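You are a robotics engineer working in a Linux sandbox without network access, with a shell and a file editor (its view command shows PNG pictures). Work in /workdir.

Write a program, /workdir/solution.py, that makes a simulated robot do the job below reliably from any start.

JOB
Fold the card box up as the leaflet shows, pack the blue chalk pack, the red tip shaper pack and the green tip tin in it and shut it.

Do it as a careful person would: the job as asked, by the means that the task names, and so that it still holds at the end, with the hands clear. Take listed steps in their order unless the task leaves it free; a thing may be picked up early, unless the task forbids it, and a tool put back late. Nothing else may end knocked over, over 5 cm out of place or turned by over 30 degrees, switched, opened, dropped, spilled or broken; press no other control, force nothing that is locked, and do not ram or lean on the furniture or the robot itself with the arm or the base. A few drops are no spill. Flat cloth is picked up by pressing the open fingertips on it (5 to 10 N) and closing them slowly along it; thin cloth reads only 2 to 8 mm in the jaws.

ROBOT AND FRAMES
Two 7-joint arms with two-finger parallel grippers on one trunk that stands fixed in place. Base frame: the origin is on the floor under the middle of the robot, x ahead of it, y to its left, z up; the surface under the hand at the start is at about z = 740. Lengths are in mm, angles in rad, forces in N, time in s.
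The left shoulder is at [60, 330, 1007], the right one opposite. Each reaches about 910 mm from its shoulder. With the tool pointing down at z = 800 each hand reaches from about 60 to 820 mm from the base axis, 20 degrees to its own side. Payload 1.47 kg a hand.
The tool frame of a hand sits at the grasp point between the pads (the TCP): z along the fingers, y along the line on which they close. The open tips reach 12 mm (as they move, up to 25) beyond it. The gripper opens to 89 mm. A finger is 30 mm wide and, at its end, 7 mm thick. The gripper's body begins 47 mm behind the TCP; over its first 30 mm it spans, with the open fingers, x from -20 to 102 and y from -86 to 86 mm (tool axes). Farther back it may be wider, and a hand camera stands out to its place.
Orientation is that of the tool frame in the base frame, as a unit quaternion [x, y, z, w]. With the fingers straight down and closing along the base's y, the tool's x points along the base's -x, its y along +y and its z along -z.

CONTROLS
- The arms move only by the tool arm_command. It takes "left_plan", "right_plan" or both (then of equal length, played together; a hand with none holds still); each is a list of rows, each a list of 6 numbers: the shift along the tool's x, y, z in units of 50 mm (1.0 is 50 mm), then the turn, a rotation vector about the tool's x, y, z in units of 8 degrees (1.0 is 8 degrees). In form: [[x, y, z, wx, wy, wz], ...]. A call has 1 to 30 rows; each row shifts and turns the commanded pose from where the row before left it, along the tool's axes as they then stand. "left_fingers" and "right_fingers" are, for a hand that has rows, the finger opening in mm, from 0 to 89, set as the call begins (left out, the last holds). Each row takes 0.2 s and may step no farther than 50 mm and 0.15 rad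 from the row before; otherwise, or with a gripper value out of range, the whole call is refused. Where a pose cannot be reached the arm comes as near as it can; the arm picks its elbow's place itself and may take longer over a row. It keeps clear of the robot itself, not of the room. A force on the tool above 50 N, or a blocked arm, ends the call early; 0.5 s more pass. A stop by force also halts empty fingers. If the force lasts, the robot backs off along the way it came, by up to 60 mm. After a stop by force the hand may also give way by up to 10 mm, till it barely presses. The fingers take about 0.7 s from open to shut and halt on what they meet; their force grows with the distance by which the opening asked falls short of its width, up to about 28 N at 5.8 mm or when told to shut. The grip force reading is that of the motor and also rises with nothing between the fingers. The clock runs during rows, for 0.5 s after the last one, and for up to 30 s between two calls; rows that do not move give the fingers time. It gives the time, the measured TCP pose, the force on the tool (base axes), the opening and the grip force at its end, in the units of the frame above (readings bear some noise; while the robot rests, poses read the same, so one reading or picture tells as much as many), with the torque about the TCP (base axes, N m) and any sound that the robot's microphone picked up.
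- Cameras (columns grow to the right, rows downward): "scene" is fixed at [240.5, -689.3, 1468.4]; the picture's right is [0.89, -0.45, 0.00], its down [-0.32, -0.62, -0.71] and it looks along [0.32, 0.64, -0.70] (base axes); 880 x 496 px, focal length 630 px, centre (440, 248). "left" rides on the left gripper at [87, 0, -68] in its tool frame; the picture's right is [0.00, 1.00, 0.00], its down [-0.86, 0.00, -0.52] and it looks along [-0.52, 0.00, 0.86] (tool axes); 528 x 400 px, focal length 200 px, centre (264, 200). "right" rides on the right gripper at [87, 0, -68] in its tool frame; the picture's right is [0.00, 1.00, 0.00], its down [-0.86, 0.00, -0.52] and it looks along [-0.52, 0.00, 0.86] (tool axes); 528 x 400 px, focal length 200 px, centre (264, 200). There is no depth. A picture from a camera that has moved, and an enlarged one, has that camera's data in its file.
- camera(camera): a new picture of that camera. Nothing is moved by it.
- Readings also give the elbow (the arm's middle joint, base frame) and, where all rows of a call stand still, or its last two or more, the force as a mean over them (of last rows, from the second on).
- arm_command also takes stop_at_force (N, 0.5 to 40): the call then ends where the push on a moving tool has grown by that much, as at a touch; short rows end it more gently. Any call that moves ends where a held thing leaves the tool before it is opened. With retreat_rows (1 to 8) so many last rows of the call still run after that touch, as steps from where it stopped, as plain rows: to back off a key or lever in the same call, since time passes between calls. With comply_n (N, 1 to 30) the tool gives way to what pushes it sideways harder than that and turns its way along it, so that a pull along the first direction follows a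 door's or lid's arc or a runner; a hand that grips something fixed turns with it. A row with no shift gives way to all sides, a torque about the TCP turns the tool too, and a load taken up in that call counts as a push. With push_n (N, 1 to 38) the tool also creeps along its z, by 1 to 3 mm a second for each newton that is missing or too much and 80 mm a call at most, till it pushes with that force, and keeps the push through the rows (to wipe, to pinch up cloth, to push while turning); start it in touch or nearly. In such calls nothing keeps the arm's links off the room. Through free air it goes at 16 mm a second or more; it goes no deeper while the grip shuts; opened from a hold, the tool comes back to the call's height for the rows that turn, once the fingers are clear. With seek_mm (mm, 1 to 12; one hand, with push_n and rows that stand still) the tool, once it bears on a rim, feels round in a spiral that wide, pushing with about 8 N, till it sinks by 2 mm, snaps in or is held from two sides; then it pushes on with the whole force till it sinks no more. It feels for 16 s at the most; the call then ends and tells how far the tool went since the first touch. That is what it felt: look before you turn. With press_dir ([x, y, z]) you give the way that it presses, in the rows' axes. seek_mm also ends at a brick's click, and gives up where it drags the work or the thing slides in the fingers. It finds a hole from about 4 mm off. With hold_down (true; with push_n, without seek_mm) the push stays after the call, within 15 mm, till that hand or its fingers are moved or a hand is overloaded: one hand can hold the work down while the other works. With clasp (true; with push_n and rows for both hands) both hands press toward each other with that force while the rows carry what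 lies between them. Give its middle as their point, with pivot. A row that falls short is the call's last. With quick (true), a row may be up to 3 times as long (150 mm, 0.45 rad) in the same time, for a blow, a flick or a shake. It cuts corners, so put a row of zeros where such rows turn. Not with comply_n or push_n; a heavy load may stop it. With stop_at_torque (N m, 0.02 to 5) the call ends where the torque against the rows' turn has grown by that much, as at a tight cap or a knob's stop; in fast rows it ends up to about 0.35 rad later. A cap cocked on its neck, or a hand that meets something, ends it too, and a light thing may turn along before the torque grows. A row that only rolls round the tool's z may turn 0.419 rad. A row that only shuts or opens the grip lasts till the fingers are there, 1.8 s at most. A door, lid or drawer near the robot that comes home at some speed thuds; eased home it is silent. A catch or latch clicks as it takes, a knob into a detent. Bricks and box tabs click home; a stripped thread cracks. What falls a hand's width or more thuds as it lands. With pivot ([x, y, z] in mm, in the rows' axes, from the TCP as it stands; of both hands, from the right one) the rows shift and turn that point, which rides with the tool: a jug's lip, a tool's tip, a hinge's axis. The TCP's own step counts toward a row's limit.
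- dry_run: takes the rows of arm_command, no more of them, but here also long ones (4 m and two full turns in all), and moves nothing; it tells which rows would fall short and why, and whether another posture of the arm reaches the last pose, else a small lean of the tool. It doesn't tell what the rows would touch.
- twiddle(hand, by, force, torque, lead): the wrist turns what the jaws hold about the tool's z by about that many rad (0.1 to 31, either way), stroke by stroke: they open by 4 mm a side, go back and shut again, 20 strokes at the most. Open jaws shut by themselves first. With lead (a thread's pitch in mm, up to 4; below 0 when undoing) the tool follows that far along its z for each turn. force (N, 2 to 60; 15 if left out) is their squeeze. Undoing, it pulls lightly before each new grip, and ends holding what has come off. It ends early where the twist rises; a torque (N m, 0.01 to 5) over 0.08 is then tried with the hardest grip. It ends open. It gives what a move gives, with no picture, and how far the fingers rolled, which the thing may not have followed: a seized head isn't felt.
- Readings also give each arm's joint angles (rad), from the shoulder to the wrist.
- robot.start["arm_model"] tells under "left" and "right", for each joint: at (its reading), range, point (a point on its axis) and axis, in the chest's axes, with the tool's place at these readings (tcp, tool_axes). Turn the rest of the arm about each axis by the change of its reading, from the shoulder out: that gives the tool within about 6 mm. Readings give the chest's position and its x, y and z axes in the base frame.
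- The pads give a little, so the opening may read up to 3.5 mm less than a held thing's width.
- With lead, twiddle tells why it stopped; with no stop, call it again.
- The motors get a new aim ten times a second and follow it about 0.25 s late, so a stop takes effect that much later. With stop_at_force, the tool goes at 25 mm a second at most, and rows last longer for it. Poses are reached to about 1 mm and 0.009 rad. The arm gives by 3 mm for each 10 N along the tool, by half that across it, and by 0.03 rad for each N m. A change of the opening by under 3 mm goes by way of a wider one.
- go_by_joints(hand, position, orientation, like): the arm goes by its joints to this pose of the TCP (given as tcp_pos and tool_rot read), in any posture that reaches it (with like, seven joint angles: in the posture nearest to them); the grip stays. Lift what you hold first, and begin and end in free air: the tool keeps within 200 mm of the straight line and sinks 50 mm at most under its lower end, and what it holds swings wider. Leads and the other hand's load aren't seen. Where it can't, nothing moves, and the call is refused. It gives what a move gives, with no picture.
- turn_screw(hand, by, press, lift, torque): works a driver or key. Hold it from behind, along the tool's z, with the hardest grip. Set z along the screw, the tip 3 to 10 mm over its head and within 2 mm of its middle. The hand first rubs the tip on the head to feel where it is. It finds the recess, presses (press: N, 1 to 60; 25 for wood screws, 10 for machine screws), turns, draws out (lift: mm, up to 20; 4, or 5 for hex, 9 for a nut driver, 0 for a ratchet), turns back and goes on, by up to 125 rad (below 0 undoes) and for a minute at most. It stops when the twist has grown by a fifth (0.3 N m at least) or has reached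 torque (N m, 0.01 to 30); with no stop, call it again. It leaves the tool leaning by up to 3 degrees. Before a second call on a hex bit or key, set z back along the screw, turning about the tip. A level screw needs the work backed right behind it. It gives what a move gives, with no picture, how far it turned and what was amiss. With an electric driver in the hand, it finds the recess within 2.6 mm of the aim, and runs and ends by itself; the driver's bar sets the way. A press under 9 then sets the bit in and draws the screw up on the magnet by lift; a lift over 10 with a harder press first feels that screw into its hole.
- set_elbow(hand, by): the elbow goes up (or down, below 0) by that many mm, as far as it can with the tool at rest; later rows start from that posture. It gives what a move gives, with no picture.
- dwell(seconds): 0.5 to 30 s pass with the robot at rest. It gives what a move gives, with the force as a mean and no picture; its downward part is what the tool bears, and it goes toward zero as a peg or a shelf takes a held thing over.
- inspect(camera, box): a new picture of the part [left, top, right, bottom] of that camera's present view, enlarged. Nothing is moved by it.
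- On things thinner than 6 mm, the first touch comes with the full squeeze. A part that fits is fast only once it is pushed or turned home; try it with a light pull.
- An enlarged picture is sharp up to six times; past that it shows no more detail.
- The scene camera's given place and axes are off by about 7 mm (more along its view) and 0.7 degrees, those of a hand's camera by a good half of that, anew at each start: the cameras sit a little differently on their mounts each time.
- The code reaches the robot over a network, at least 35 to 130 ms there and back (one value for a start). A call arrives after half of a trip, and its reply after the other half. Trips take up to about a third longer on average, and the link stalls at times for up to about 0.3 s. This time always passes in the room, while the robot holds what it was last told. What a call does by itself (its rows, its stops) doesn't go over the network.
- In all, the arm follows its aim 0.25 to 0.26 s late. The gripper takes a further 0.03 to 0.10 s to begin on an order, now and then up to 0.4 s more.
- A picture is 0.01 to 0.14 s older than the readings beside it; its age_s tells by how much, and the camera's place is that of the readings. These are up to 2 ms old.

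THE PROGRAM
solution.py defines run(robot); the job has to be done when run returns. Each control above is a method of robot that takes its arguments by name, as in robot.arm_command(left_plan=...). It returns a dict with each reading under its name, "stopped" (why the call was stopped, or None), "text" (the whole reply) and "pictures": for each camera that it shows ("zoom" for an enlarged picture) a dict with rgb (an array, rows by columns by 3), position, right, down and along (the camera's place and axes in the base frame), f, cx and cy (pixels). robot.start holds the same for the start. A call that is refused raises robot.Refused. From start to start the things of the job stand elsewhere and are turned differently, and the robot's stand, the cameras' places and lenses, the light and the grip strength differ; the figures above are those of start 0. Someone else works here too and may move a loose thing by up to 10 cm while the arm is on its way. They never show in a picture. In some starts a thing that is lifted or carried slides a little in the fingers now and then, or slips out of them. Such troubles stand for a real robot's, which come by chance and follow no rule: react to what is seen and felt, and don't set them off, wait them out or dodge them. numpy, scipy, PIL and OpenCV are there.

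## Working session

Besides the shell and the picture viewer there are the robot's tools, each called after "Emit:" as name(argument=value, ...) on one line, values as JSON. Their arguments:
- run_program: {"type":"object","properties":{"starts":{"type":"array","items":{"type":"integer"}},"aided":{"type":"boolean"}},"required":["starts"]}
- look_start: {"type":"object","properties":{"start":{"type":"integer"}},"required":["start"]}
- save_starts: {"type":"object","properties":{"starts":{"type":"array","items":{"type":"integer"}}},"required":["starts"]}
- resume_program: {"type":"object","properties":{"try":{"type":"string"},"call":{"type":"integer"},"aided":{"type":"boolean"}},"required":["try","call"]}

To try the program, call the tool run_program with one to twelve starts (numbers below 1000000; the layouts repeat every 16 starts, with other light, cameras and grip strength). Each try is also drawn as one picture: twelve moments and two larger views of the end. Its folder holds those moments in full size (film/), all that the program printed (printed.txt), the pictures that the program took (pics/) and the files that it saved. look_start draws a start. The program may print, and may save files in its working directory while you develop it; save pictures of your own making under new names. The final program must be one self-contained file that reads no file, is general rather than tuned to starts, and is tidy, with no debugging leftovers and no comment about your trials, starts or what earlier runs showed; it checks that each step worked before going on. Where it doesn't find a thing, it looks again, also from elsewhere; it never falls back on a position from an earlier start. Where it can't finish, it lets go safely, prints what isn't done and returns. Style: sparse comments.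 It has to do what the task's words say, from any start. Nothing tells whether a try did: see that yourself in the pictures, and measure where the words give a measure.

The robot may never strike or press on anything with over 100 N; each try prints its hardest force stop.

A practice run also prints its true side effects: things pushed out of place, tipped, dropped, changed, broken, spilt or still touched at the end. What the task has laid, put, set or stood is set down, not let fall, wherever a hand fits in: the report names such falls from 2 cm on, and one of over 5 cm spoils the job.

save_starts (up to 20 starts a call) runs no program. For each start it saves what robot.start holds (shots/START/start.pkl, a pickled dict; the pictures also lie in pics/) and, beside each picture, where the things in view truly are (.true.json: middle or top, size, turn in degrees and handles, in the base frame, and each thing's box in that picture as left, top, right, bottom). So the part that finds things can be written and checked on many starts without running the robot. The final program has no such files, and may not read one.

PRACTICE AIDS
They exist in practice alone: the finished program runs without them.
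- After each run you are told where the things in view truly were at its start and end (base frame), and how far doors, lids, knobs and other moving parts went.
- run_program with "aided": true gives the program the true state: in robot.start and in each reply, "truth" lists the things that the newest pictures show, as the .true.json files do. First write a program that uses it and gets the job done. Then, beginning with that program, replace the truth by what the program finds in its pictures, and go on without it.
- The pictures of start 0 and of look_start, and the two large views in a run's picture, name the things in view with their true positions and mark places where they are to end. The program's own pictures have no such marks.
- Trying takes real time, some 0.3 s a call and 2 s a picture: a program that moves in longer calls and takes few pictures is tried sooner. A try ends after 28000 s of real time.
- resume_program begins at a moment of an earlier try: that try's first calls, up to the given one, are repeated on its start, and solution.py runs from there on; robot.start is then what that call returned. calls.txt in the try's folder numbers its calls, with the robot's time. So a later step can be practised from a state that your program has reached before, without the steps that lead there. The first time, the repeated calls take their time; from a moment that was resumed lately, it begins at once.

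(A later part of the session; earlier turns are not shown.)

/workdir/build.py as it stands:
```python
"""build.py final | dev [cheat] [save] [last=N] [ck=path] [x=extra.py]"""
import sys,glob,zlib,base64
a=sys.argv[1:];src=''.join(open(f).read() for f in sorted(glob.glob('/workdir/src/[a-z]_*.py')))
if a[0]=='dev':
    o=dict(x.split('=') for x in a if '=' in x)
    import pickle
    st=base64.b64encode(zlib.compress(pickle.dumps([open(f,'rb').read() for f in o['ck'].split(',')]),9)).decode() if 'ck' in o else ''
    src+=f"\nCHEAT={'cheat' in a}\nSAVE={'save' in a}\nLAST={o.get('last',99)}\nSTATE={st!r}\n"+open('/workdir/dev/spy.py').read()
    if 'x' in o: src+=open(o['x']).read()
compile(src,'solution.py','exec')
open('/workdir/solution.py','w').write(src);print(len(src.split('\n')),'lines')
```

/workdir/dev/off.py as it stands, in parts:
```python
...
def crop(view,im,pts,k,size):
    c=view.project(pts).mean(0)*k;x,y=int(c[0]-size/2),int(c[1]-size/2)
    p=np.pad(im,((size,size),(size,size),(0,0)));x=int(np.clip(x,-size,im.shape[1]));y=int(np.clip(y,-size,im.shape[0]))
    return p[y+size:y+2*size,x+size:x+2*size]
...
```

Emit:
resume_program(try="054_start202", call=337, aided=true)

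```text
start 202: the program ran to its end; ended at 941 s after 127 calls; force stops 0; side effects: none; picture: runs/055_start202/film.png
truly, at the start (base frame, mm): card box middle [592.0, -70.0, 741.0], turned -63.0 degrees; blue chalk pack middle [565.0, 193.0, 752.0], turned -69.0 degrees; card box inside top [593.0, -69.0, 743.0], turned -63.0 degrees; red tip shaper pack middle [471.0, 209.0, 750.0], turned -54.0 degrees; green tip tin middle [646.0, -301.0, 749.0], turned 81.0 degrees; card box right front ear middle [560.0, -207.0, 741.0], turned to -0.0 degrees (shut 90.0, open 0.0); card box right side middle [641.0, -166.0, 741.0], turned to 0.0 degrees (shut 90.0, open 0.0); card box right back ear middle [719.0, -126.0, 741.0], turned to 0.0 degrees (shut 90.0, open 0.0); card box front wall middle [513.0, -109.0, 741.0], turned to -0.0 degrees (shut 90.0, open 0.0); card box wall top middle [491.0, -121.0, 741.0], turned to -0.0 degrees (shut 90.0, open 0.0); card box inner wall middle [469.0, -132.0, 741.0], turned to 0.0 degrees (shut 90.0, open 0.0); card box back wall middle [671.0, -30.0, 741.0], turned to -0.0 degrees (shut 90.0, open 0.0); card box left side middle [543.0, 27.0, 741.0], turned to 0.0 degrees (shut 90.0, open 0.0); card box left front ear middle [463.0, -14.0, 741.0], turned to -0.0 degrees (shut 90.0, open 0.0); card box right lid wing middle [791.0, -79.0, 741.0], turned to 0.0 degrees (shut 90.0, open 0.0); cracked ferrule middle [633.0, -475.0, 759.0], turned -90.0 degrees
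truly, at the end (base frame, mm): card box inside top [477.0, -26.0, 743.0], turned -89.0 degrees; card box left lid wing middle [478.0, 55.0, 769.0], turned to 96.0 degrees (shut 90.0, open 0.0); card box right lid wing middle [481.0, -106.0, 769.0], turned to 95.5 degrees (shut 90.0, open 0.0); card box left side middle [473.0, 61.0, 763.0], turned to 90.0 degrees (shut 90.0, open 0.0); card box right side middle [477.0, -112.0, 763.0], turned to 90.5 degrees (shut 90.0, open 0.0); card box left back ear middle [537.0, 38.0, 763.0], turned to 89.3 degrees (shut 90.0, open 0.0); card box lid middle [482.0, -25.0, 785.0], turned to 92.7 degrees (shut 90.0, open 0.0); card box back wall middle [543.0, -24.0, 763.0], turned to 87.0 degrees (shut 90.0, open 0.0); card box wall top middle [412.0, -27.0, 785.0], turned to 83.3 degrees (shut 90.0, open 0.0); card box lid flap middle [420.0, -27.0, 768.0], turned to 86.7 degrees (shut 90.0, open 0.0); card box inner wall middle [416.0, -27.0, 764.0], turned to 95.7 degrees (shut 90.0, open 0.0); card box front wall middle [408.0, -27.0, 763.0], turned to 89.3 degrees (shut 90.0, open 0.0); screw-on tip middle [586.0, -475.0, 755.0], turned -90.0 degrees; cracked ferrule middle [633.0, -475.0, 759.0], turned -90.0 degrees; tip parts board middle [608.0, -500.0, 747.0], turned -90.0 degrees; brass collar middle [586.0, -525.0, 753.0], turned -90.0 degrees
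truly, parts that move: card box right front ear turns from 90 (shut) to 0 (open) degrees: -0 at the start, -78.9 to 146.9 on the way, 89.6 at the end; card box right side turns from 90 (shut) to 0 (open) degrees: 0 at the start, 0 to 160.9 on the way, 90.5 at the end; card box right back ear turns from 90 (shut) to 0 (open) degrees: 0 at the start, -78.9 to 155.2 on the way, 89.4 at the end; card box front wall turns from 90 (shut) to 0 (open) degrees: -0 at the start, -0.5 to 90.8 on the way, 89.3 at the end; card box wall top turns from 90 (shut) to 0 (open) degrees: -0 at the start, -0 to 98 on the way, 83.3 at the end; card box inner wall turns from 90 (shut) to 0 (open) degrees: 0 at the start, 0 to 110 on the way, 95.7 at the end; card box back wall turns from 90 (shut) to 0 (open) degrees: -0 at the start, -1.2 to 90.7 on the way, 87 at the end; card box left side turns from 90 (shut) to 0 (open) degrees: 0 at the start, -0.1 to 160.8 on the way, 90 at the end
ck 10 337
end step 11 calls 464 t 940s real 292s
```

```bash
cd /workdir; sed -n '/STEP 10 /,$p' runs/055_start202/log.txt | grep -v "home<\|look<\|rise<\|ease<" | cut -c1-150 | head -100
```

```text
STEP 10 pack the things
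338 721s pinch_front<steer: R(95,-63,108) F(1,-1,-0) w36 | LS=90 RS=90 LFE=90 RFE=90 LBE=86 RBE=91 FW=89 WT=83 IW=96 BW=44 LID=18 LW=96 RW=96 FL=61 b(
339 722s pinch_front<steer: R(66,-64,47) F(1,-0,0) w36 | b(8,-2,1)
340 724s grip<pinch_front: R(66,-64,47) F(-0,-0,0) w10 | b(9,0,0)
341 724s pinch_front<steer: R(66,-64,47) F(1,-3,7) w10 | b(9,0,0)
342 726s steer<square: R(66,-40,47) F(-0,-0,-0) w10 | b(9,24,-1)
343 728s grip<unpinch_front: R(66,-40,47) F(0,0,0) w30 | b(9,23,-1)
344 729s unpinch_front<steer: R(91,-42,101) F(0,-1,0) w30 | b(9,23,-1)
LOOK 348 0.91 (28,477,-0) err(0.7,0.2,-0.3) 1.0s
350 738s pick<stow: R(320,400,220) F(0,0,-0) w0 L(-210,472,200) F(-0,-1,-0) w64 | b(-1,-0,0)
351 740s pick<stow: L(-209,473,99) F(1,-1,1) w64 | b(-1,-0,0)
THING 352 red  n=1 (-210,470,36)  err(-1.5,-0.5,0)
353 741s pick<stow: L(-212,470,74) F(-0,-0,0) w64 | b(-1,-0,0)
354 743s pick<stow: L(-211,471,27) F(-0,0,0) w64 | b(-1,-0,0)
355 745s grip<pick: L(-211,471,27) F(-0,0,-0) w34 | b(-1,-0,0)
356 747s carry<stow: L(-161,462,59) F(-0,-0,-1) w10 | b(-1,-0,0)
357 748s carry<stow: L(-161,462,59) F(-1,0,0) w0 STOP row 2 (left hand): the held thing left the tool; t J[[0.1, -0.4, -0.0, 2.5, -0.0, 1.1, 0.0], [0.
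358 750s grip<release: L(-161,462,59) F(-0,-0,1) w43 | b(-1,-0,0)
LOOK 364 0.89 (28,477,0) err(1.0,0.1,0.2) 0.8s
366 760s pick<stow: R(320,401,220) F(-1,-0,-0) w0 L(-211,471,200) F(-0,-1,-0) w64 | b(-1,-0,-0)
367 761s pick<stow: L(-210,471,98) F(-1,-1,-0) w64 | b(-1,-0,-0)
THING 368 red  n=1 (-182,466,36)  err(-1.5,0.0,0)
370 765s pick<stow: R(320,400,220) F(-0,-0,0) w0 L(-181,466,200) F(-1,1,-1) w64 | b(-1,-0,-0)
371 766s pick<stow: L(-183,466,99) F(-0,-0,0) w64 | b(-1,-0,-0)
THING 372 red  n=1 (-182,466,36)  err(-1.0,0.0,0)
373 768s pick<stow: L(-183,466,73) F(1,0,0) w64 | b(-1,-0,-0)
374 770s pick<stow: L(-181,466,29) F(0,-0,-0) w64 | b(-1,-0,-0)
375 772s grip<pick: L(-182,466,29) F(-1,-0,-0) w34 | b(-1,-0,-0)
376 773s carry<stow: L(-162,462,59) F(-1,0,-0) w34 | b(-1,-0,-0)
377 780s carry<stow: L(-41,463,81) F(-0,-0,-0) w34 | b(-1,-0,-0)
378 781s carry<stow: L(3,504,80) F(0,0,-1) w34 | b(-1,-0,-0)
379 782s carry<stow: L(5,503,81) F(1,-1,0) w34 | b(-1,-0,-0)
380 785s lower<carry: L(4,503,34) F(0,0,1) w34 STOP row 15 (left hand): changed by as much as was aske | b(-1,1,-0)
381 787s grip<release: L(4,503,34) F(-0,-0,0) w43 | b(-1,1,-0)
LOOK 387 0.90 (28,477,0) err(0.8,-0.9,0.2) 0.7s
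THING 387 red  n=2 (4,501,0)  err(0.0,-2.0,0)
389 801s pick<stow: R(321,400,219) F(1,1,-0) w0 L(-193,565,200) F(-0,0,1) w58 | b(-1,1,-0)
390 802s pick<stow: L(-193,564,98) F(-1,-0,-0) w58 | b(-1,1,-0)
THING 391 blue n=1 (-194,565,20)  err(-1.0,0.0,-1)
392 804s pick<stow: L(-194,566,75) F(0,1,-0) w58 | b(-1,1,-0)
393 806s pick<stow: L(-194,565,28) F(0,-0,0) w58 | b(-1,1,-0)
394 808s grip<pick: L(-194,565,28) F(0,-1,0) w0 | b(-1,1,-0)
395 810s grip<release: L(-194,565,28) F(0,0,-0) w59 | b(-1,1,-0)
LOOK 401 0.89 (28,477,0) err(1.1,-0.8,0.2) 1.1s
THING 401 red  n=2 (4,501,0)  err(-0.5,-2.0,0)
403 824s pick<stow: R(320,399,220) F(0,0,0) w0 L(-194,564,200) F(0,0,-0) w58 | b(-1,1,-0)
404 825s pick<stow: L(-195,565,99) F(-0,0,-1) w58 | b(-1,1,-0)
THING 405 blue n=1 none
407 830s views_from<search: R(129,487,232) F(-0,-0,-0) w0 L(-129,488,228) F(0,-0,0) w0 | b(-1,1,-0)
408 832s views_from<search: | b(-1,1,-0)
THING 410 blue n=2 (-230,490,23)  err(0.0,0.5,-1)
412 837s pick<stow: R(320,400,219) F(0,-0,0) w0 L(-231,489,201) F(-0,0,0) w59 | b(-1,1,-0)
413 838s pick<stow: L(-230,490,99) F(0,0,-0) w59 | b(-1,1,-0)
THING 414 blue n=1 (-230,489,24)  err(-0.5,0.0,0)
415 839s pick<stow: L(-230,490,73) F(0,0,1) w59 | b(-1,1,-0)
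416 842s pick<stow: L(-230,489,29) F(1,1,-0) w59 | b(-1,1,-0)
417 844s grip<pick: L(-230,489,28) F(-0,-0,-0) w28 | b(-1,1,-0)
418 845s carry<stow: L(-162,462,60) F(-1,-1,-1) w28 | b(-1,1,-0)
419 852s carry<stow: L(-46,461,81) F(-1,0,1) w28 | b(-1,1,-0)
420 853s carry<stow: L(-2,453,81) F(-1,1,-0) w28 | b(-1,1,-0)
421 854s carry<stow: L(-2,454,81) F(-0,-0,0) w28 | b(-1,1,-0)
422 858s lower<carry: L(-2,454,31) F(-1,1,1) w28 STOP row 15 (left hand): changed by as much as was aske | b(-1,1,-0)
423 859s grip<release: L(-2,454,31) F(-0,-0,-1) w37 | b(-1,1,-0)
LOOK 429 0.91 (28,477,0) err(1.2,-0.7,0.2) 0.7s
THING 429 red  n=2 (4,503,0)  err(0.0,-1.0,1)
THING 429 blue n=2 (-4,452,0)  err(-0.5,-1.5,0)
431 872s pick<stow: R(301,646,199) F(0,1,1) w75 L(-321,400,220) F(-0,-1,-0) w0 | b(-1,1,-0)
432 873s pick<stow: R(301,646,98) F(0,-0,-1) w75 | b(-1,1,-0)
THING 433 gree n=1 (302,647,0)  err(1.0,1.0,0)
434 874s pick<stow: R(303,646,72) F(0,-1,-1) w75 | b(-1,1,-0)
435 877s pick<stow: R(301,647,28) F(-0,-0,1) w75 | b(-1,1,-0)
436 878s grip<pick: R(301,647,28) F(-0,-0,-0) w44 | b(-1,1,-0)
437 882s carry<stow: R(218,464,60) F(0,-0,-1) w44 | b(-1,1,-0)
438 887s carry<stow: R(70,478,79) F(0,-0,-0) w44 | b(-1,1,-0)
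439 888s carry<stow: R(71,480,80) F(-0,0,-1) w44 | b(-1,1,-0)
440 891s lower<carry: R(71,480,31) F(-0,0,-1) w44 STOP row 15 (right hand): changed by as much as was ask | b(-1,1,-0)
441 893s grip<release: R(71,480,31) F(-0,0,0) w53 | b(-1,1,-0)
LOOK 447 0.90 (28,477,0) err(1.1,-0.8,0.2) 0.7s
THING 447 red  n=2 (4,502,-2)  err(0.0,-2.0,-1)
THING 447 blue n=2 (-3,454,0)  err(0.0,0.0,0)
THING 447 gree n=2 (72,481,0)  err(1.1,0.3,-0)
STEP 11 shut the lid
448 909s tuck<shut: R(-29,-97,109) F(-0,-0,-0) w60 L(-168,194,93) F(-1,0,-0) w71 | b(-1,1,-0)
449 911s tuck<shut: R(-43,-107,103) F(-1,-1,0) w60 L(-166,202,86) F(0,-1,-1) w71 | b(-1,1,-0)
450 914s tuck<shut: R(-45,-90,51) F(-1,-0,-0) w60 L(-64,205,77) F(-1,-0,-0) w71 | b(-1,1,-0)
451 917s tuck<shut: L(-64,116,94) F(-0,1,-1) w71 | LBE=89 BW=76 LID=25 b(-1,1,-0)
452 918s tuck<shut: L(-62,79,94) F(-0,1,0) w71 | BW=91 LID=32 b(-1,1,1)
453 921s tuck<shut: L(-62,52,72) F(-1,2,1) w72 | LID=62 b(-1,1,1)
454 923s tuck<shut: R(-44,-95,94) F(0,-1,0) w30 | b(-1,-0,1)
455 925s tuck<shut: R(-44,-65,75) F(-0,-3,-2) w30 | FL=108 b(-2,-0,1)
456 928s tuck<shut: L(-62,42,69) F(1,3,10) w73 | RBE=89 BW=86 LID=84 FL=105 b(-2,1,-0)
457 929s tuck<shut: R(-45,-98,82) F(-0,-0,0) w30 | BW=88 LID=87 FL=92 b(-3,-2,1)
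458 930s tuck<shut: L(-62,36,61) F(-0,1,0) w71 | LID=92 FL=87 b(-2,-2,1)
459 932s tuck<shut: R(-44,-102,134) F(-0,-0,-0) w30 L(-163,35,120) F(-0,-1,0) w71 | b(-2,-2,1)
LOOK 464 0.97 (26,475,1) err(0.0,-0.5,-0.1) BW=87/87 LID=91/93 FL=54/87 2.1s
```

View /workdir/runs/055_start202/film.png

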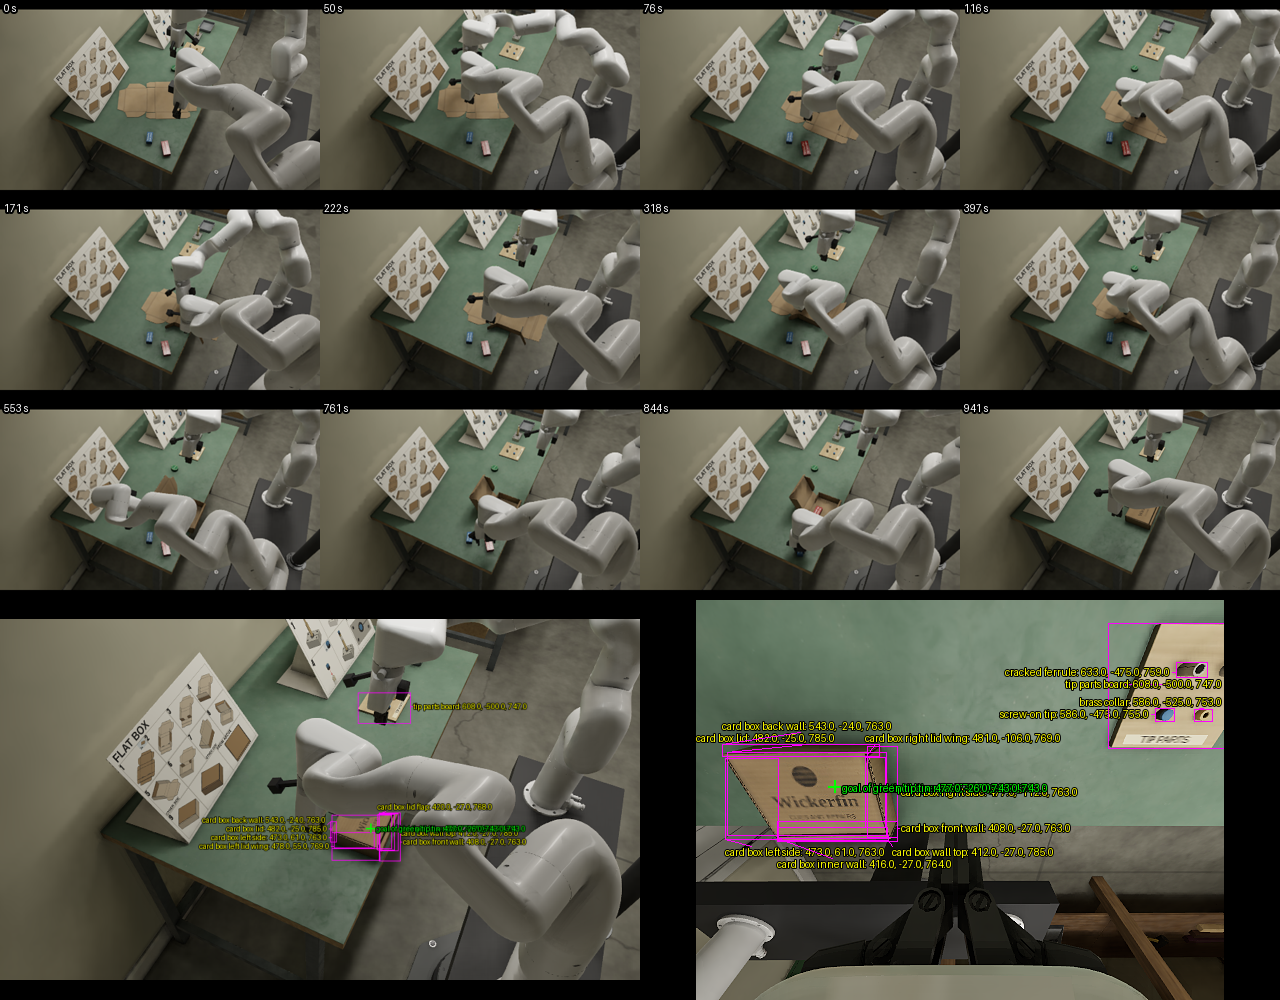

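```bash
cd /workdir; rm -rf dev/src_055; cp -r src dev/src_055; python3 build.py final; python3 -m pyflakes solution.py 2>&1 | head; awk 'length>125' solution.py | wc -l
```

```text
1461 lines
python3.13: No module named pyflakes
2
```

Emit:
run_program(starts=[320,321,322,323,324,325,326,327])

```text
start 320: the program ran to its end; ended at 883 s after 445 calls; force stops 0; side effects: none; picture: runs/056_start320/film.png
truly, at the start (base frame, mm): card box middle [521.0, -88.0, 741.0], turned 36.0 degrees; blue chalk pack middle [609.0, 143.0, 752.0], turned 163.0 degrees; card box inside top [520.0, -86.0, 743.0], turned 36.0 degrees; red tip shaper pack middle [686.0, 60.0, 750.0], turned -17.0 degrees; green tip tin middle [413.0, -307.0, 749.0], turned -142.0 degrees; card box left front ear middle [487.0, -224.0, 741.0], turned to -0.0 degrees (shut 90.0, open 0.0); card box right lid wing middle [498.0, 111.0, 741.0], turned to 0.0 degrees (shut 90.0, open 0.0); card box lid flap middle [374.0, 114.0, 741.0], turned to 0.0 degrees (shut 90.0, open 0.0); card box lid middle [420.0, 51.0, 741.0], turned to -0.0 degrees (shut 90.0, open 0.0); card box right back ear middle [557.0, 47.0, 741.0], turned to 0.0 degrees (shut 90.0, open 0.0); card box left side middle [434.0, -151.0, 741.0], turned to 0.0 degrees (shut 90.0, open 0.0); card box back wall middle [469.0, -16.0, 741.0], turned to -0.0 degrees (shut 90.0, open 0.0); card box inner wall middle [602.0, -199.0, 741.0], turned to 0.0 degrees (shut 90.0, open 0.0); card box wall top middle [588.0, -179.0, 741.0], turned to -0.0 degrees (shut 90.0, open 0.0); card box left lid wing middle [339.0, -5.0, 741.0], turned to 0.0 degrees (shut 90.0, open 0.0); card box front wall middle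 [573.0, -159.0, 741.0], turned to -0.0 degrees (shut 90.0, open 0.0)
truly, at the end (base frame, mm): card box inside top [471.0, -14.0, 743.0], turned -92.0 degrees; card box left lid wing middle [477.0, 66.0, 769.0], turned to 97.0 degrees (shut 90.0, open 0.0); card box right lid wing middle [470.0, -95.0, 769.0], turned to 95.5 degrees (shut 90.0, open 0.0); card box left side middle [473.0, 72.0, 763.0], turned to 91.5 degrees (shut 90.0, open 0.0); card box right side middle [466.0, -100.0, 763.0], turned to 91.6 degrees (shut 90.0, open 0.0); card box lid middle [476.0, -14.0, 785.0], turned to 92.3 degrees (shut 90.0, open 0.0); card box back wall middle [537.0, -17.0, 763.0], turned to 87.0 degrees (shut 90.0, open 0.0); card box wall top middle [406.0, -11.0, 785.0], turned to 82.9 degrees (shut 90.0, open 0.0); card box lid flap middle [414.0, -12.0, 769.0], turned to 87.1 degrees (shut 90.0, open 0.0); card box inner wall middle [410.0, -12.0, 764.0], turned to 96.1 degrees (shut 90.0, open 0.0); card box front wall middle [403.0, -11.0, 763.0], turned to 89.4 degrees (shut 90.0, open 0.0); screw-on tip middle [536.0, -525.0, 755.0], turned -90.0 degrees; cracked ferrule middle [583.0, -525.0, 759.0], turned -90.0 degrees; tip parts board middle [558.0, -550.0, 747.0], turned -90.0 degrees; brass collar middle [536.0, -575.0, 753.0], turned -90.0 degrees; new ferrule middle [583.0, -575.0, 759.0], turned -90.0 degrees
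truly, parts that move: card box left front ear turns from 90 (shut) to 0 (open) degrees: -0 at the start, -78.9 to 149.5 on the way, 89.6 at the end; card box right lid wing turns from 90 (shut) to 0 (open) degrees: 0 at the start, -0.2 to 172 on the way, 95.5 at the end; card box lid flap turns from 90 (shut) to 0 (open) degrees: 0 at the start, 0 to 107.9 on the way, 87.1 at the end; card box lid turns from 90 (shut) to 0 (open) degrees: -0 at the start, -0.3 to 92.3 on the way, 92.3 at the end; card box right back ear turns from 90 (shut) to 0 (open) degrees: 0 at the start, -78.9 to 149.2 on the way, 89.4 at the end; card box left side turns from 90 (shut) to 0 (open) degrees: 0 at the start, 0 to 160.8 on the way, 91.5 at the end; card box back wall turns from 90 (shut) to 0 (open) degrees: -0 at the start, -1.2 to 90.7 on the way, 87 at the end; card box inner wall turns from 90 (shut) to 0 (open) degrees: 0 at the start, 0 to 110.8 on the way, 96.1 at the end
The box is folded, packed and shut.

start 321: the program ran to its end; ended at 1015 s after 521 calls; force stops 0; side effects: none; picture: runs/056_start321/film.png
truly, at the start (base frame, mm): card box middle [654.0, 9.0, 741.0], turned 154.0 degrees; blue chalk pack middle [467.0, 137.0, 752.0], turned -106.0 degrees; card box inside top [653.0, 7.0, 743.0], turned 154.0 degrees; red tip shaper pack middle [665.0, 334.0, 750.0], turned -111.0 degrees; green tip tin middle [456.0, 57.0, 749.0], turned -151.0 degrees; card box right lid wing middle [490.0, -105.0, 741.0], turned to 0.0 degrees (shut 90.0, open 0.0); card box right back ear middle [518.0, -23.0, 741.0], turned to 0.0 degrees (shut 90.0, open 0.0); card box lid middle [579.0, -146.0, 741.0], turned to -0.0 degrees (shut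 90.0, open 0.0); card box lid flap middle [545.0, -216.0, 741.0], turned to 0.0 degrees (shut 90.0, open 0.0); card box back wall middle [615.0, -71.0, 741.0], turned to -0.0 degrees (shut 90.0, open 0.0); card box right side middle [556.0, 56.0, 741.0], turned to 0.0 degrees (shut 90.0, open 0.0); card box left lid wing middle [666.0, -191.0, 741.0], turned to 0.0 degrees (shut 90.0, open 0.0); card box right front ear middle [596.0, 137.0, 741.0], turned to -0.0 degrees (shut 90.0, open 0.0); card box left back ear middle [713.0, -117.0, 741.0], turned to 0.0 degrees (shut 90.0, open 0.0); screw-on tip middle [586.0, -375.0, 755.0], turned -90.0 degrees; cracked ferrule middle [633.0, -375.0, 759.0], turned -90.0 degrees
truly, at the end (base frame, mm): card box inside top [479.0, 6.0, 743.0], turned -89.0 degrees; card box left lid wing middle [481.0, 87.0, 766.0], turned to 95.5 degrees (shut 90.0, open 0.0); card box left side middle [476.0, 93.0, 763.0], turned to 90.3 degrees (shut 90.0, open 0.0); card box right lid wing middle [484.0, -74.0, 766.0], turned to 95.9 degrees (shut 90.0, open 0.0); card box right side middle [479.0, -80.0, 763.0], turned to 90.0 degrees (shut 90.0, open 0.0); card box right back ear middle [542.0, -55.0, 763.0], turned to 89.4 degrees (shut 90.0, open 0.0); card box lid middle [484.0, 6.0, 782.0], turned to 95.0 degrees (shut 90.0, open 0.0); card box back wall middle [545.0, 7.0, 763.0], turned to 87.2 degrees (shut 90.0, open 0.0); screw-on tip middle [586.0, -375.0, 755.0], turned -90.0 degrees; card box wall top middle [414.0, 5.0, 785.0], turned to 84.5 degrees (shut 90.0, open 0.0); cracked ferrule middle [633.0, -375.0, 759.0], turned -90.0 degrees; card box lid flap middle [422.0, 5.0, 763.0], turned to 84.6 degrees (shut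 90.0, open 0.0); card box inner wall middle [417.0, 5.0, 764.0], turned to 94.5 degrees (shut 90.0, open 0.0); card box front wall middle [410.0, 5.0, 763.0], turned to 89.3 degrees (shut 90.0, open 0.0); tip parts board middle [608.0, -400.0, 747.0], turned -90.0 degrees; brass collar middle [586.0, -425.0, 753.0], turned -90.0 degrees
truly, parts that move: card box right lid wing turns from 90 (shut) to 0 (open) degrees: 0 at the start, -0.1 to 172 on the way, 95.9 at the end; card box right back ear turns from 90 (shut) to 0 (open) degrees: 0 at the start, -78.9 to 146.6 on the way, 89.4 at the end; card box lid turns from 90 (shut) to 0 (open) degrees: -0 at the start, -0.4 to 95 on the way, 95 at the end; card box lid flap turns from 90 (shut) to 0 (open) degrees: 0 at the start, 0 to 110.9 on the way, 84.6 at the end; card box back wall turns from 90 (shut) to 0 (open) degrees: -0 at the start, -3.1 to 90.6 on the way, 87.2 at the end; card box right side turns from 90 (shut) to 0 (open) degrees: 0 at the start, -0.1 to 160.8 on the way, 90 at the end; card box left lid wing turns from 90 (shut) to 0 (open) degrees: 0 at the start, 0 to 172 on the way, 95.5 at the end; card box right front ear turns from 90 (shut) to 0 (open) degrees: -0 at the start, -78.9 to 143.1 on the way, 89.5 at the end
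The box is folded, packed and shut.

start 322: the program ran to its end; ended at 890 s after 427 calls; force stops 0; side effects: none; picture: runs/056_start322/film.png
truly, at the start (base frame, mm): card box middle [566.0, -44.0, 741.0], turned -120.0 degrees; blue chalk pack middle [523.0, 148.0, 752.0], turned -53.0 degrees; card box inside top [567.0, -44.0, 743.0], turned -120.0 degrees; red tip shaper pack middle [529.0, 213.0, 750.0], turned 7.0 degrees; green tip tin middle [506.0, -253.0, 749.0], turned 109.0 degrees; card box left front ear middle [541.0, 95.0, 741.0], turned to -0.0 degrees (shut 90.0, open 0.0); card box inner wall middle [447.0, 25.0, 741.0], turned to -0.0 degrees (shut 90.0, open 0.0); card box wall top middle [468.0, 13.0, 741.0], turned to -0.0 degrees (shut 90.0, open 0.0); card box front wall middle [489.0, 0.0, 741.0], turned to -0.0 degrees (shut 90.0, open 0.0); card box right front ear middle [434.0, -92.0, 741.0], turned to -0.0 degrees (shut 90.0, open 0.0); card box left side middle [620.0, 50.0, 741.0], turned to 0.0 degrees (shut 90.0, open 0.0); card box right side middle [512.0, -137.0, 741.0], turned to 0.0 degrees (shut 90.0, open 0.0); card box right back ear middle [588.0, -181.0, 741.0], turned to 0.0 degrees (shut 90.0, open 0.0); card box left back ear middle [696.0, 6.0, 741.0], turned to 0.0 degrees (shut 90.0, open 0.0); card box back wall middle [642.0, -87.0, 741.0], turned to 0.0 degrees (shut 90.0, open 0.0)
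truly, at the end (base frame, mm): card box inside top [455.0, 15.0, 743.0], turned -88.0 degrees; card box right lid wing middle [461.0, -65.0, 767.0], turned to 96.8 degrees (shut 90.0, open 0.0); card box left lid wing middle [454.0, 95.0, 767.0], turned to 95.6 degrees (shut 90.0, open 0.0); card box right side middle [457.0, -71.0, 763.0], turned to 91.4 degrees (shut 90.0, open 0.0); card box left side middle [449.0, 101.0, 763.0], turned to 90.1 degrees (shut 90.0, open 0.0); card box lid middle [460.0, 15.0, 783.0], turned to 94.0 degrees (shut 90.0, open 0.0); card box back wall middle [521.0, 17.0, 763.0], turned to 87.2 degrees (shut 90.0, open 0.0); card box wall top middle [389.0, 12.0, 785.0], turned to 81.3 degrees (shut 90.0, open 0.0); card box lid flap middle [398.0, 12.0, 765.0], turned to 85.5 degrees (shut 90.0, open 0.0); card box inner wall middle [393.0, 12.0, 764.0], turned to 97.6 degrees (shut 90.0, open 0.0); card box front wall middle [386.0, 12.0, 763.0], turned to 89.4 degrees (shut 90.0, open 0.0); screw-on tip middle [536.0, -475.0, 755.0], turned -90.0 degrees; cracked ferrule middle [583.0, -475.0, 759.0], turned -90.0 degrees; tip parts board middle [558.0, -500.0, 747.0], turned -90.0 degrees; brass collar middle [536.0, -525.0, 753.0], turned -90.0 degrees; box leaflet middle [937.0, -151.0, 873.0], turned -94.0 degrees
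truly, parts that move: card box left front ear turns from 90 (shut) to 0 (open) degrees: -0 at the start, -78.9 to 142.6 on the way, 89.5 at the end; card box inner wall turns from 90 (shut) to 0 (open) degrees: -0 at the start, -0 to 112 on the way, 97.6 at the end; card box wall top turns from 90 (shut) to 0 (open) degrees: -0 at the start, -0 to 98.2 on the way, 81.3 at the end; card box front wall turns from 90 (shut) to 0 (open) degrees: -0 at the start, -0.4 to 90.7 on the way, 89.4 at the end; card box right front ear turns from 90 (shut) to 0 (open) degrees: -0 at the start, -78.9 to 149.6 on the way, 89.6 at the end; card box left side turns from 90 (shut) to 0 (open) degrees: 0 at the start, -0.1 to 160.7 on the way, 90.1 at the end; card box right side turns from 90 (shut) to 0 (open) degrees: 0 at the start, -0.1 to 160.8 on the way, 91.4 at the end; card box right back ear turns from 90 (shut) to 0 (open) degrees: 0 at the start, -78.9 to 153.4 on the way, 89.4 at the end
The box is folded, packed and shut.

start 323: the program ran to its end; ended at 926 s after 474 calls; force stops 0; side effects: none; picture: runs/056_start323/film.png
truly, at the start (base frame, mm): card box middle [517.0, 67.0, 741.0], turned -94.0 degrees; blue chalk pack middle [489.0, 287.0, 752.0], turned 136.0 degrees; card box inside top [519.0, 67.0, 743.0], turned -94.0 degrees; red tip shaper pack middle [772.0, 310.0, 750.0], turned -31.0 degrees; green tip tin middle [527.0, -129.0, 749.0], turned 94.0 degrees; card box right front ear middle [419.0, -34.0, 741.0], turned to -0.0 degrees (shut 90.0, open 0.0); card box right side middle [509.0, -40.0, 741.0], turned to 0.0 degrees (shut 90.0, open 0.0); card box front wall middle [429.0, 74.0, 741.0], turned to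 -0.0 degrees (shut 90.0, open 0.0); card box right back ear middle [597.0, -46.0, 741.0], turned to 0.0 degrees (shut 90.0, open 0.0); card box wall top middle [404.0, 75.0, 741.0], turned to -0.0 degrees (shut 90.0, open 0.0); card box inner wall middle [380.0, 77.0, 741.0], turned to -0.0 degrees (shut 90.0, open 0.0); card box back wall middle [605.0, 61.0, 741.0], turned to -0.0 degrees (shut 90.0, open 0.0); card box right lid wing middle [684.0, -43.0, 741.0], turned to 0.0 degrees (shut 90.0, open 0.0); card box left front ear middle [435.0, 182.0, 741.0], turned to -0.0 degrees (shut 90.0, open 0.0); card box left side middle [525.0, 175.0, 741.0], turned to 0.0 degrees (shut 90.0, open 0.0); card box lid middle [688.0, 55.0, 741.0], turned to -0.0 degrees (shut 90.0, open 0.0)
truly, at the end (base frame, mm): card box middle [477.0, 15.0, 741.0], turned -89.0 degrees; card box left lid wing middle [480.0, 96.0, 772.0], turned to 95.4 degrees (shut 90.0, open 0.0); card box right lid wing middle [482.0, -65.0, 772.0], turned to 96.4 degrees (shut 90.0, open 0.0); card box left side middle [476.0, 101.0, 763.0], turned to 91.6 degrees (shut 90.0, open 0.0); card box right side middle [478.0, -71.0, 763.0], turned to 91.3 degrees (shut 90.0, open 0.0); screw-on tip middle [586.0, -325.0, 755.0], turned -90.0 degrees; card box lid middle [484.0, 16.0, 788.0], turned to 90.0 degrees (shut 90.0, open 0.0); cracked ferrule middle [633.0, -325.0, 759.0], turned -90.0 degrees; card box back wall middle [545.0, 16.0, 763.0], turned to 86.8 degrees (shut 90.0, open 0.0); card box wall top middle [414.0, 15.0, 785.0], turned to 81.5 degrees (shut 90.0, open 0.0); tip parts board middle [608.0, -350.0, 747.0], turned -90.0 degrees; card box lid flap middle [422.0, 15.0,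 774.0], turned to 88.7 degrees (shut 90.0, open 0.0); brass collar middle [586.0, -375.0, 753.0], turned -90.0 degrees; card box inner wall middle [417.0, 15.0, 764.0], turned to 97.5 degrees (shut 90.0, open 0.0); new ferrule middle [633.0, -375.0, 759.0], turned -90.0 degrees; card box front wall middle [410.0, 15.0, 763.0], turned to 89.4 degrees (shut 90.0, open 0.0)
truly, parts that move: card box right front ear turns from 90 (shut) to 0 (open) degrees: -0 at the start, -78.9 to 149.3 on the way, 89.6 at the end; card box right side turns from 90 (shut) to 0 (open) degrees: 0 at the start, -0.1 to 161 on the way, 91.3 at the end; card box front wall turns from 90 (shut) to 0 (open) degrees: -0 at the start, -0.2 to 90.7 on the way, 89.4 at the end; card box right back ear turns from 90 (shut) to 0 (open) degrees: 0 at the start, -78.9 to 153.3 on the way, 89.4 at the end; card box wall top turns from 90 (shut) to 0 (open) degrees: -0 at the start, -0 to 98.3 on the way, 81.5 at the end; card box inner wall turns from 90 (shut) to 0 (open) degrees: -0 at the start, -0 to 112.1 on the way, 97.5 at the end; card box back wall turns from 90 (shut) to 0 (open) degrees: -0 at the start, -1.2 to 90.6 on the way, 86.8 at the end; card box right lid wing turns from 90 (shut) to 0 (open) degrees: 0 at the start, 0 to 172 on the way, 96.4 at the end
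The box is folded, packed and shut.

start 324: the program ran to its end; ended at 888 s after 452 calls; force stops 0; side effects: none; picture: runs/056_start324/film.png
truly, at the start (base frame, mm): card box middle [588.0, -26.0, 741.0], turned -106.0 degrees; blue chalk pack middle [526.0, 196.0, 752.0], turned -123.0 degrees; card box inside top [589.0, -26.0, 743.0], turned -106.0 degrees; red tip shaper pack middle [708.0, 161.0, 750.0], turned 142.0 degrees; green tip tin middle [647.0, -239.0, 749.0], turned 161.0 degrees; card box left front ear middle [531.0, 103.0, 741.0], turned to -0.0 degrees (shut 90.0, open 0.0); card box left side middle [618.0, 78.0, 741.0], turned to 0.0 degrees (shut 90.0, open 0.0); card box left back ear middle [702.0, 53.0, 741.0], turned to 0.0 degrees (shut 90.0, open 0.0); card box front wall middle [503.0, -1.0, 741.0], turned to -0.0 degrees (shut 90.0, open 0.0); card box wall top middle [479.0, 6.0, 741.0], turned to -0.0 degrees (shut 90.0, open 0.0); card box inner wall middle [455.0, 13.0, 741.0], turned to 0.0 degrees (shut 90.0, open 0.0); card box right front ear middle [471.0, -104.0, 741.0], turned to -0.0 degrees (shut 90.0, open 0.0); card box left lid wing middle [782.0, 19.0, 741.0], turned to 0.0 degrees (shut 90.0, open 0.0); card box back wall middle [672.0, -51.0, 741.0], turned to -0.0 degrees (shut 90.0, open 0.0); card box right side middle [557.0, -130.0, 741.0], turned to 0.0 degrees (shut 90.0, open 0.0); card box lid middle [752.0, -74.0, 741.0], turned to -0.0 degrees (shut 90.0, open 0.0)
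truly, at the end (base frame, mm): card box right lid wing middle [479.0, -86.0, 772.0], turned to 96.3 degrees (shut 90.0, open 0.0); card box left lid wing middle [475.0, 74.0, 772.0], turned to 96.6 degrees (shut 90.0, open 0.0); card box right side middle [475.0, -92.0, 763.0], turned to 91.3 degrees (shut 90.0, open 0.0); card box left side middle [471.0, 80.0, 763.0], turned to 90.1 degrees (shut 90.0, open 0.0); card box left back ear middle [535.0, 57.0, 763.0], turned to 89.3 degrees (shut 90.0, open 0.0); card box lid middle [480.0, -6.0, 787.0], turned to 90.4 degrees (shut 90.0, open 0.0); card box back wall middle [541.0, -4.0, 763.0], turned to 86.8 degrees (shut 90.0, open 0.0); card box wall top middle [409.0, -7.0, 785.0], turned to 82.0 degrees (shut 90.0, open 0.0); card box lid flap middle [418.0, -7.0, 773.0], turned to 88.5 degrees (shut 90.0, open 0.0); card box inner wall middle [413.0, -7.0, 764.0], turned to 97.0 degrees (shut 90.0, open 0.0); card box front wall middle [406.0, -8.0, 763.0], turned to 89.4 degrees (shut 90.0, open 0.0); screw-on tip middle [586.0, -475.0, 755.0], turned -90.0 degrees; cracked ferrule middle [633.0, -475.0, 759.0], turned -90.0 degrees; tip parts board middle [608.0, -500.0, 747.0], turned -90.0 degrees
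truly, parts that move: card box left front ear turns from 90 (shut) to 0 (open) degrees: -0 at the start, -78.9 to 145.4 on the way, 89.5 at the end; card box left side turns from 90 (shut) to 0 (open) degrees: 0 at the start, 0 to 160.7 on the way, 90.1 at the end; card box left back ear turns from 90 (shut) to 0 (open) degrees: 0 at the start, -78.9 to 151 on the way, 89.3 at the end; card box front wall turns from 90 (shut) to 0 (open) degrees: -0 at the start, -1.8 to 90.8 on the way, 89.4 at the end; card box wall top turns from 90 (shut) to 0 (open) degrees: -0 at the start, -0 to 98.7 on the way, 82 at the end; card box inner wall turns from 90 (shut) to 0 (open) degrees: 0 at the start, 0 to 113.9 on the way, 97 at the end; card box right front ear turns from 90 (shut) to 0 (open) degrees: -0 at the start, -78.9 to 148.9 on the way, 89.6 at the end; card box left lid wing turns from 90 (shut) to 0 (open) degrees: 0 at the start, 0 to 172 on the way, 96.6 at the end
The box is folded, packed and shut.

start 325: the program ran to its end; ended at 917 s after 486 calls; force stops 0; side effects: none; picture: runs/056_start325/film.png
truly, at the start (base frame, mm): card box middle [532.0, -31.0, 741.0], turned -111.0 degrees; blue chalk pack middle [534.0, 220.0, 752.0], turned -111.0 degrees; card box inside top [534.0, -31.0, 743.0], turned -111.0 degrees; red tip shaper pack middle [737.0, 153.0, 750.0], turned -128.0 degrees; green tip tin middle [572.0, -231.0, 749.0], turned -48.0 degrees; card box left front ear middle [487.0, 103.0, 741.0], turned to -0.0 degrees (shut 90.0, open 0.0); card box right side middle [493.0, -132.0, 741.0], turned to 0.0 degrees (shut 90.0, open 0.0); card box right front ear middle [409.0, -99.0, 741.0], turned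 to -0.0 degrees (shut 90.0, open 0.0); card box inner wall middle [404.0, 19.0, 741.0], turned to -0.0 degrees (shut 90.0, open 0.0); card box wall top middle [427.0, 10.0, 741.0], turned to -0.0 degrees (shut 90.0, open 0.0); card box front wall middle [450.0, 1.0, 741.0], turned to -0.0 degrees (shut 90.0, open 0.0); card box left side middle [571.0, 70.0, 741.0], turned to 0.0 degrees (shut 90.0, open 0.0); card box right back ear middle [575.0, -163.0, 741.0], turned to 0.0 degrees (shut 90.0, open 0.0); card box back wall middle [614.0, -63.0, 741.0], turned to -0.0 degrees (shut 90.0, open 0.0); card box right lid wing middle [659.0, -185.0, 741.0], turned to 0.0 degrees (shut 90.0, open 0.0); card box left back ear middle [653.0, 38.0, 741.0], turned to 0.0 degrees (shut 90.0, open 0.0)
truly, at the end (base frame, mm): card box inside top [478.0, 18.0, 743.0], turned -89.0 degrees; card box left lid wing middle [479.0, 98.0, 767.0], turned to 97.3 degrees (shut 90.0, open 0.0); card box right lid wing middle [483.0, -62.0, 767.0], turned to 96.1 degrees (shut 90.0, open 0.0); card box left side middle [474.0, 104.0, 763.0], turned to 91.6 degrees (shut 90.0, open 0.0); card box right side middle [478.0, -68.0, 763.0], turned to 90.1 degrees (shut 90.0, open 0.0); card box right back ear middle [541.0, -42.0, 763.0], turned to 89.4 degrees (shut 90.0, open 0.0); card box lid middle [483.0, 18.0, 783.0], turned to 94.2 degrees (shut 90.0, open 0.0); card box back wall middle [544.0, 20.0, 763.0], turned to 87.2 degrees (shut 90.0, open 0.0); card box wall top middle [412.0, 17.0, 785.0], turned to 82.1 degrees (shut 90.0, open 0.0); card box lid flap middle [421.0, 17.0, 764.0], turned to 85.3 degrees (shut 90.0, open 0.0); card box inner wall middle [416.0, 17.0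, 764.0], turned to 96.8 degrees (shut 90.0, open 0.0); card box front wall middle [409.0, 17.0, 763.0], turned to 89.4 degrees (shut 90.0, open 0.0); screw-on tip middle [586.0, -475.0, 755.0], turned -90.0 degrees; tip parts board middle [608.0, -500.0, 747.0], turned -90.0 degrees
truly, parts that move: card box left front ear turns from 90 (shut) to 0 (open) degrees: -0 at the start, -78.9 to 150 on the way, 89.6 at the end; card box right side turns from 90 (shut) to 0 (open) degrees: 0 at the start, -0.1 to 160.8 on the way, 90.1 at the end; card box right front ear turns from 90 (shut) to 0 (open) degrees: -0 at the start, -78.9 to 147.4 on the way, 89.5 at the end; card box inner wall turns from 90 (shut) to 0 (open) degrees: -0 at the start, -0 to 112.5 on the way, 96.8 at the end; card box wall top turns from 90 (shut) to 0 (open) degrees: -0 at the start, -0 to 98.8 on the way, 82.1 at the end; card box front wall turns from 90 (shut) to 0 (open) degrees: -0 at the start, -1.8 to 90.8 on the way, 89.4 at the end; card box left side turns from 90 (shut) to 0 (open) degrees: 0 at the start, 0 to 160.7 on the way, 91.6 at the end; card box right back ear turns from 90 (shut) to 0 (open) degrees: 0 at the start, -78.9 to 151.4 on the way, 89.4 at the end
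The box is folded, packed and shut.

start 326: the program ran to its end; ended at 946 s after 477 calls; force stops 0; side effects: none; picture: runs/056_start326/film.png
truly, at the start (base frame, mm): card box middle [566.0, -58.0, 741.0], turned -103.0 degrees; blue chalk pack middle [668.0, 206.0, 752.0], turned -4.0 degrees; card box inside top [568.0, -58.0, 743.0], turned -103.0 degrees; red tip shaper pack middle [778.0, 88.0, 750.0], turned 54.0 degrees; green tip tin middle [532.0, -228.0, 749.0], turned -62.0 degrees; card box left front ear middle [503.0, 68.0, 741.0], turned to -0.0 degrees (shut 90.0, open 0.0); card box right front ear middle [454.0, -142.0, 741.0], turned to -0.0 degrees (shut 90.0, open 0.0); card box right side middle [542.0, -163.0, 741.0], turned to 0.0 degrees (shut 90.0, open 0.0); card box inner wall middle [432.0, -26.0, 741.0], turned to 0.0 degrees (shut 90.0, open 0.0); card box left side middle [591.0, 47.0, 741.0], turned to 0.0 degrees (shut 90.0, open 0.0); card box wall top middle [456.0, -32.0, 741.0], turned to -0.0 degrees (shut 90.0, open 0.0); card box front wall middle [480.0, -38.0, 741.0], turned to -0.0 degrees (shut 90.0, open 0.0); card box right back ear middle [627.0, -183.0, 741.0], turned to 0.0 degrees (shut 90.0, open 0.0); card box left back ear middle [677.0, 27.0, 741.0], turned to 0.0 degrees (shut 90.0, open 0.0); card box back wall middle [652.0, -78.0, 741.0], turned to -0.0 degrees (shut 90.0, open 0.0)
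truly, at the end (base frame, mm): card box inside top [476.0, 9.0, 743.0], turned -87.0 degrees; card box right lid wing middle [483.0, -71.0, 766.0], turned to 95.5 degrees (shut 90.0, open 0.0); card box left lid wing middle [475.0, 89.0, 766.0], turned to 96.3 degrees (shut 90.0, open 0.0); card box right side middle [478.0, -77.0, 763.0], turned to 89.9 degrees (shut 90.0, open 0.0); card box left side middle [470.0, 95.0, 763.0], turned to 90.0 degrees (shut 90.0, open 0.0); card box left back ear middle [534.0, 74.0, 763.0], turned to 89.4 degrees (shut 90.0, open 0.0); card box right back ear middle [540.0, -50.0, 763.0], turned to 89.4 degrees (shut 90.0, open 0.0); card box lid middle [481.0, 9.0, 782.0], turned to 94.8 degrees (shut 90.0, open 0.0); card box back wall middle [541.0, 12.0, 763.0], turned to 87.3 degrees (shut 90.0, open 0.0); card box wall top middle [410.0, 6.0, 785.0], turned to 81.2 degrees (shut 90.0, open 0.0); card box inner wall middle [414.0, 6.0, 764.0], turned to 97.8 degrees (shut 90.0, open 0.0); card box front wall middle [407.0, 6.0, 763.0], turned to 89.4 degrees (shut 90.0, open 0.0); screw-on tip middle [586.0, -525.0, 755.0], turned -90.0 degrees; tip parts board middle [608.0, -550.0, 747.0], turned -90.0 degrees
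truly, parts that move: card box left front ear turns from 90 (shut) to 0 (open) degrees: -0 at the start, -78.9 to 146.4 on the way, 89.5 at the end; card box right front ear turns from 90 (shut) to 0 (open) degrees: -0 at the start, -78.9 to 142.8 on the way, 89.5 at the end; card box right side turns from 90 (shut) to 0 (open) degrees: 0 at the start, 0 to 160.8 on the way, 89.9 at the end; card box inner wall turns from 90 (shut) to 0 (open) degrees: 0 at the start, 0 to 113.7 on the way, 97.8 at the end; card box left side turns from 90 (shut) to 0 (open) degrees: 0 at the start, 0 to 160.9 on the way, 90 at the end; card box wall top turns from 90 (shut) to 0 (open) degrees: -0 at the start, -0 to 97.8 on the way, 81.2 at the end; card box front wall turns from 90 (shut) to 0 (open) degrees: -0 at the start, -0.3 to 90.7 on the way, 89.4 at the end; card box right back ear turns from 90 (shut) to 0 (open) degrees: 0 at the start, -78.9 to 149.8 on the way, 89.4 at the end
The box is folded, packed and shut.

start 327: the program ran to its end; ended at 863 s after 447 calls; force stops 0; side effects: none; picture: runs/056_start327/film.png
truly, at the start (base frame, mm): card box middle [427.0, -62.0, 741.0], turned -92.0 degrees; blue chalk pack middle [393.0, 121.0, 752.0], turned -178.0 degrees; card box inside top [429.0, -62.0, 743.0], turned -92.0 degrees; red tip shaper pack middle [639.0, 150.0, 750.0], turned -134.0 degrees; green tip tin middle [407.0, -271.0, 749.0], turned 95.0 degrees; card box right side middle [424.0, -170.0, 741.0], turned to 0.0 degrees (shut 90.0, open 0.0); card box right back ear middle [512.0, -172.0, 741.0], turned to 0.0 degrees (shut 90.0, open 0.0); card box right front ear middle [334.0, -167.0, 741.0], turned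 to -0.0 degrees (shut 90.0, open 0.0); card box left lid wing middle [604.0, 31.0, 741.0], turned to 0.0 degrees (shut 90.0, open 0.0); card box left back ear middle [518.0, 44.0, 741.0], turned to 0.0 degrees (shut 90.0, open 0.0); card box front wall middle [339.0, -59.0, 741.0], turned to -0.0 degrees (shut 90.0, open 0.0); card box back wall middle [515.0, -64.0, 741.0], turned to -0.0 degrees (shut 90.0, open 0.0); card box wall top middle [314.0, -58.0, 741.0], turned to -0.0 degrees (shut 90.0, open 0.0); card box right lid wing middle [598.0, -165.0, 741.0], turned to 0.0 degrees (shut 90.0, open 0.0); card box left side middle [430.0, 47.0, 741.0], turned to 0.0 degrees (shut 90.0, open 0.0); card box inner wall middle [290.0, -57.0, 741.0], turned to -0.0 degrees (shut 90.0, open 0.0)
truly, at the end (base frame, mm): card box right lid wing middle [453.0, -85.0, 772.0], turned to 96.5 degrees (shut 90.0, open 0.0); card box left lid wing middle [447.0, 75.0, 772.0], turned to 95.6 degrees (shut 90.0, open 0.0); card box right side middle [449.0, -91.0, 763.0], turned to 91.6 degrees (shut 90.0, open 0.0); card box left side middle [443.0, 81.0, 763.0], turned to 91.0 degrees (shut 90.0, open 0.0); card box lid middle [453.0, -5.0, 788.0], turned to 90.3 degrees (shut 90.0, open 0.0); card box back wall middle [514.0, -3.0, 763.0], turned to 86.8 degrees (shut 90.0, open 0.0); card box wall top middle [382.0, -8.0, 785.0], turned to 81.1 degrees (shut 90.0, open 0.0); card box lid flap middle [391.0, -7.0, 773.0], turned to 88.5 degrees (shut 90.0, open 0.0); card box inner wall middle [386.0, -7.0, 764.0], turned to 97.8 degrees (shut 90.0, open 0.0); card box front wall middle [379.0, -8.0, 763.0], turned to 89.4 degrees (shut 90.0, open 0.0); cracked ferrule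 middle [533.0, -525.0, 759.0], turned -90.0 degrees; screw-on tip middle [486.0, -525.0, 755.0], turned -90.0 degrees; tip parts board middle [508.0, -550.0, 747.0], turned -90.0 degrees; box leaflet middle [894.0, -78.0, 873.0], turned -90.0 degrees; brass collar middle [486.0, -575.0, 753.0], turned -90.0 degrees
truly, parts that move: card box right side turns from 90 (shut) to 0 (open) degrees: 0 at the start, 0 to 160.7 on the way, 91.6 at the end; card box right back ear turns from 90 (shut) to 0 (open) degrees: 0 at the start, -78.8 to 149.5 on the way, 89.4 at the end; card box right front ear turns from 90 (shut) to 0 (open) degrees: -0 at the start, -78.8 to 150.8 on the way, 89.6 at the end; card box left lid wing turns from 90 (shut) to 0 (open) degrees: 0 at the start, -0.5 to 172 on the way, 95.6 at the end; card box left back ear turns from 90 (shut) to 0 (open) degrees: 0 at the start, -78.9 to 149 on the way, 89.4 at the end; card box front wall turns from 90 (shut) to 0 (open) degrees: -0 at the start, -0.9 to 90.7 on the way, 89.4 at the end; card box back wall turns from 90 (shut) to 0 (open) degrees: -0 at the start, -1.2 to 90.6 on the way, 86.8 at the end; card box wall top turns from 90 (shut) to 0 (open) degrees: -0 at the start, -0 to 98.7 on the way, 81.1 at the end
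The box is folded, packed and shut.
```

```bash
cd /workdir; ls runs/056_start323 runs/056_start323/film; ls runs/056_start323/pics | tail -12; cat > dev/ends.py <<'EOF'
import sys,glob
from PIL import Image,ImageDraw
ds=sorted(d for r in sys.argv[1:] for d in glob.glob(f'/workdir/runs/{r}_start*'))
W,H=330,250
out=Image.new('RGB',(4*W,((len(ds)+1)//2)*H))
for i,d in enumerate(ds):
    ps=sorted(glob.glob(d+'/pics/*right*.png')+glob.glob(d+'/pics/*right*.jpg'))
    for j,p in enumerate(ps[-2:]):
        im=Image.open(p).convert('RGB').crop((0,60,330,310))
        ImageDraw.Draw(im).text((4,4),d[-8:]+' '+p.split('/')[-1],fill=(255,255,0))
        out.paste(im,((i%2*2+j)*W,i//2*H))
out.save('/workdir/view/ends.png')
EOF
python3 dev/ends.py 056
```

```text
runs/056_start323:
calls.txt
film
film.png
pics
printed.txt
solution.py

runs/056_start323/film:
00_0s.png
01_55s.png
02_80s.png
03_118s.png
04_167s.png
05_213s.png
06_299s.png
07_374s.png
08_529s.png
09_730s.png
10_813s.png
11_926s.png
485_left.json
485_left.png
492_right.json
492_right.png
507_right.json
507_right.png
508_left.json
508_left.png
525_right.json
525_right.png
526_left.json
526_left.png
```

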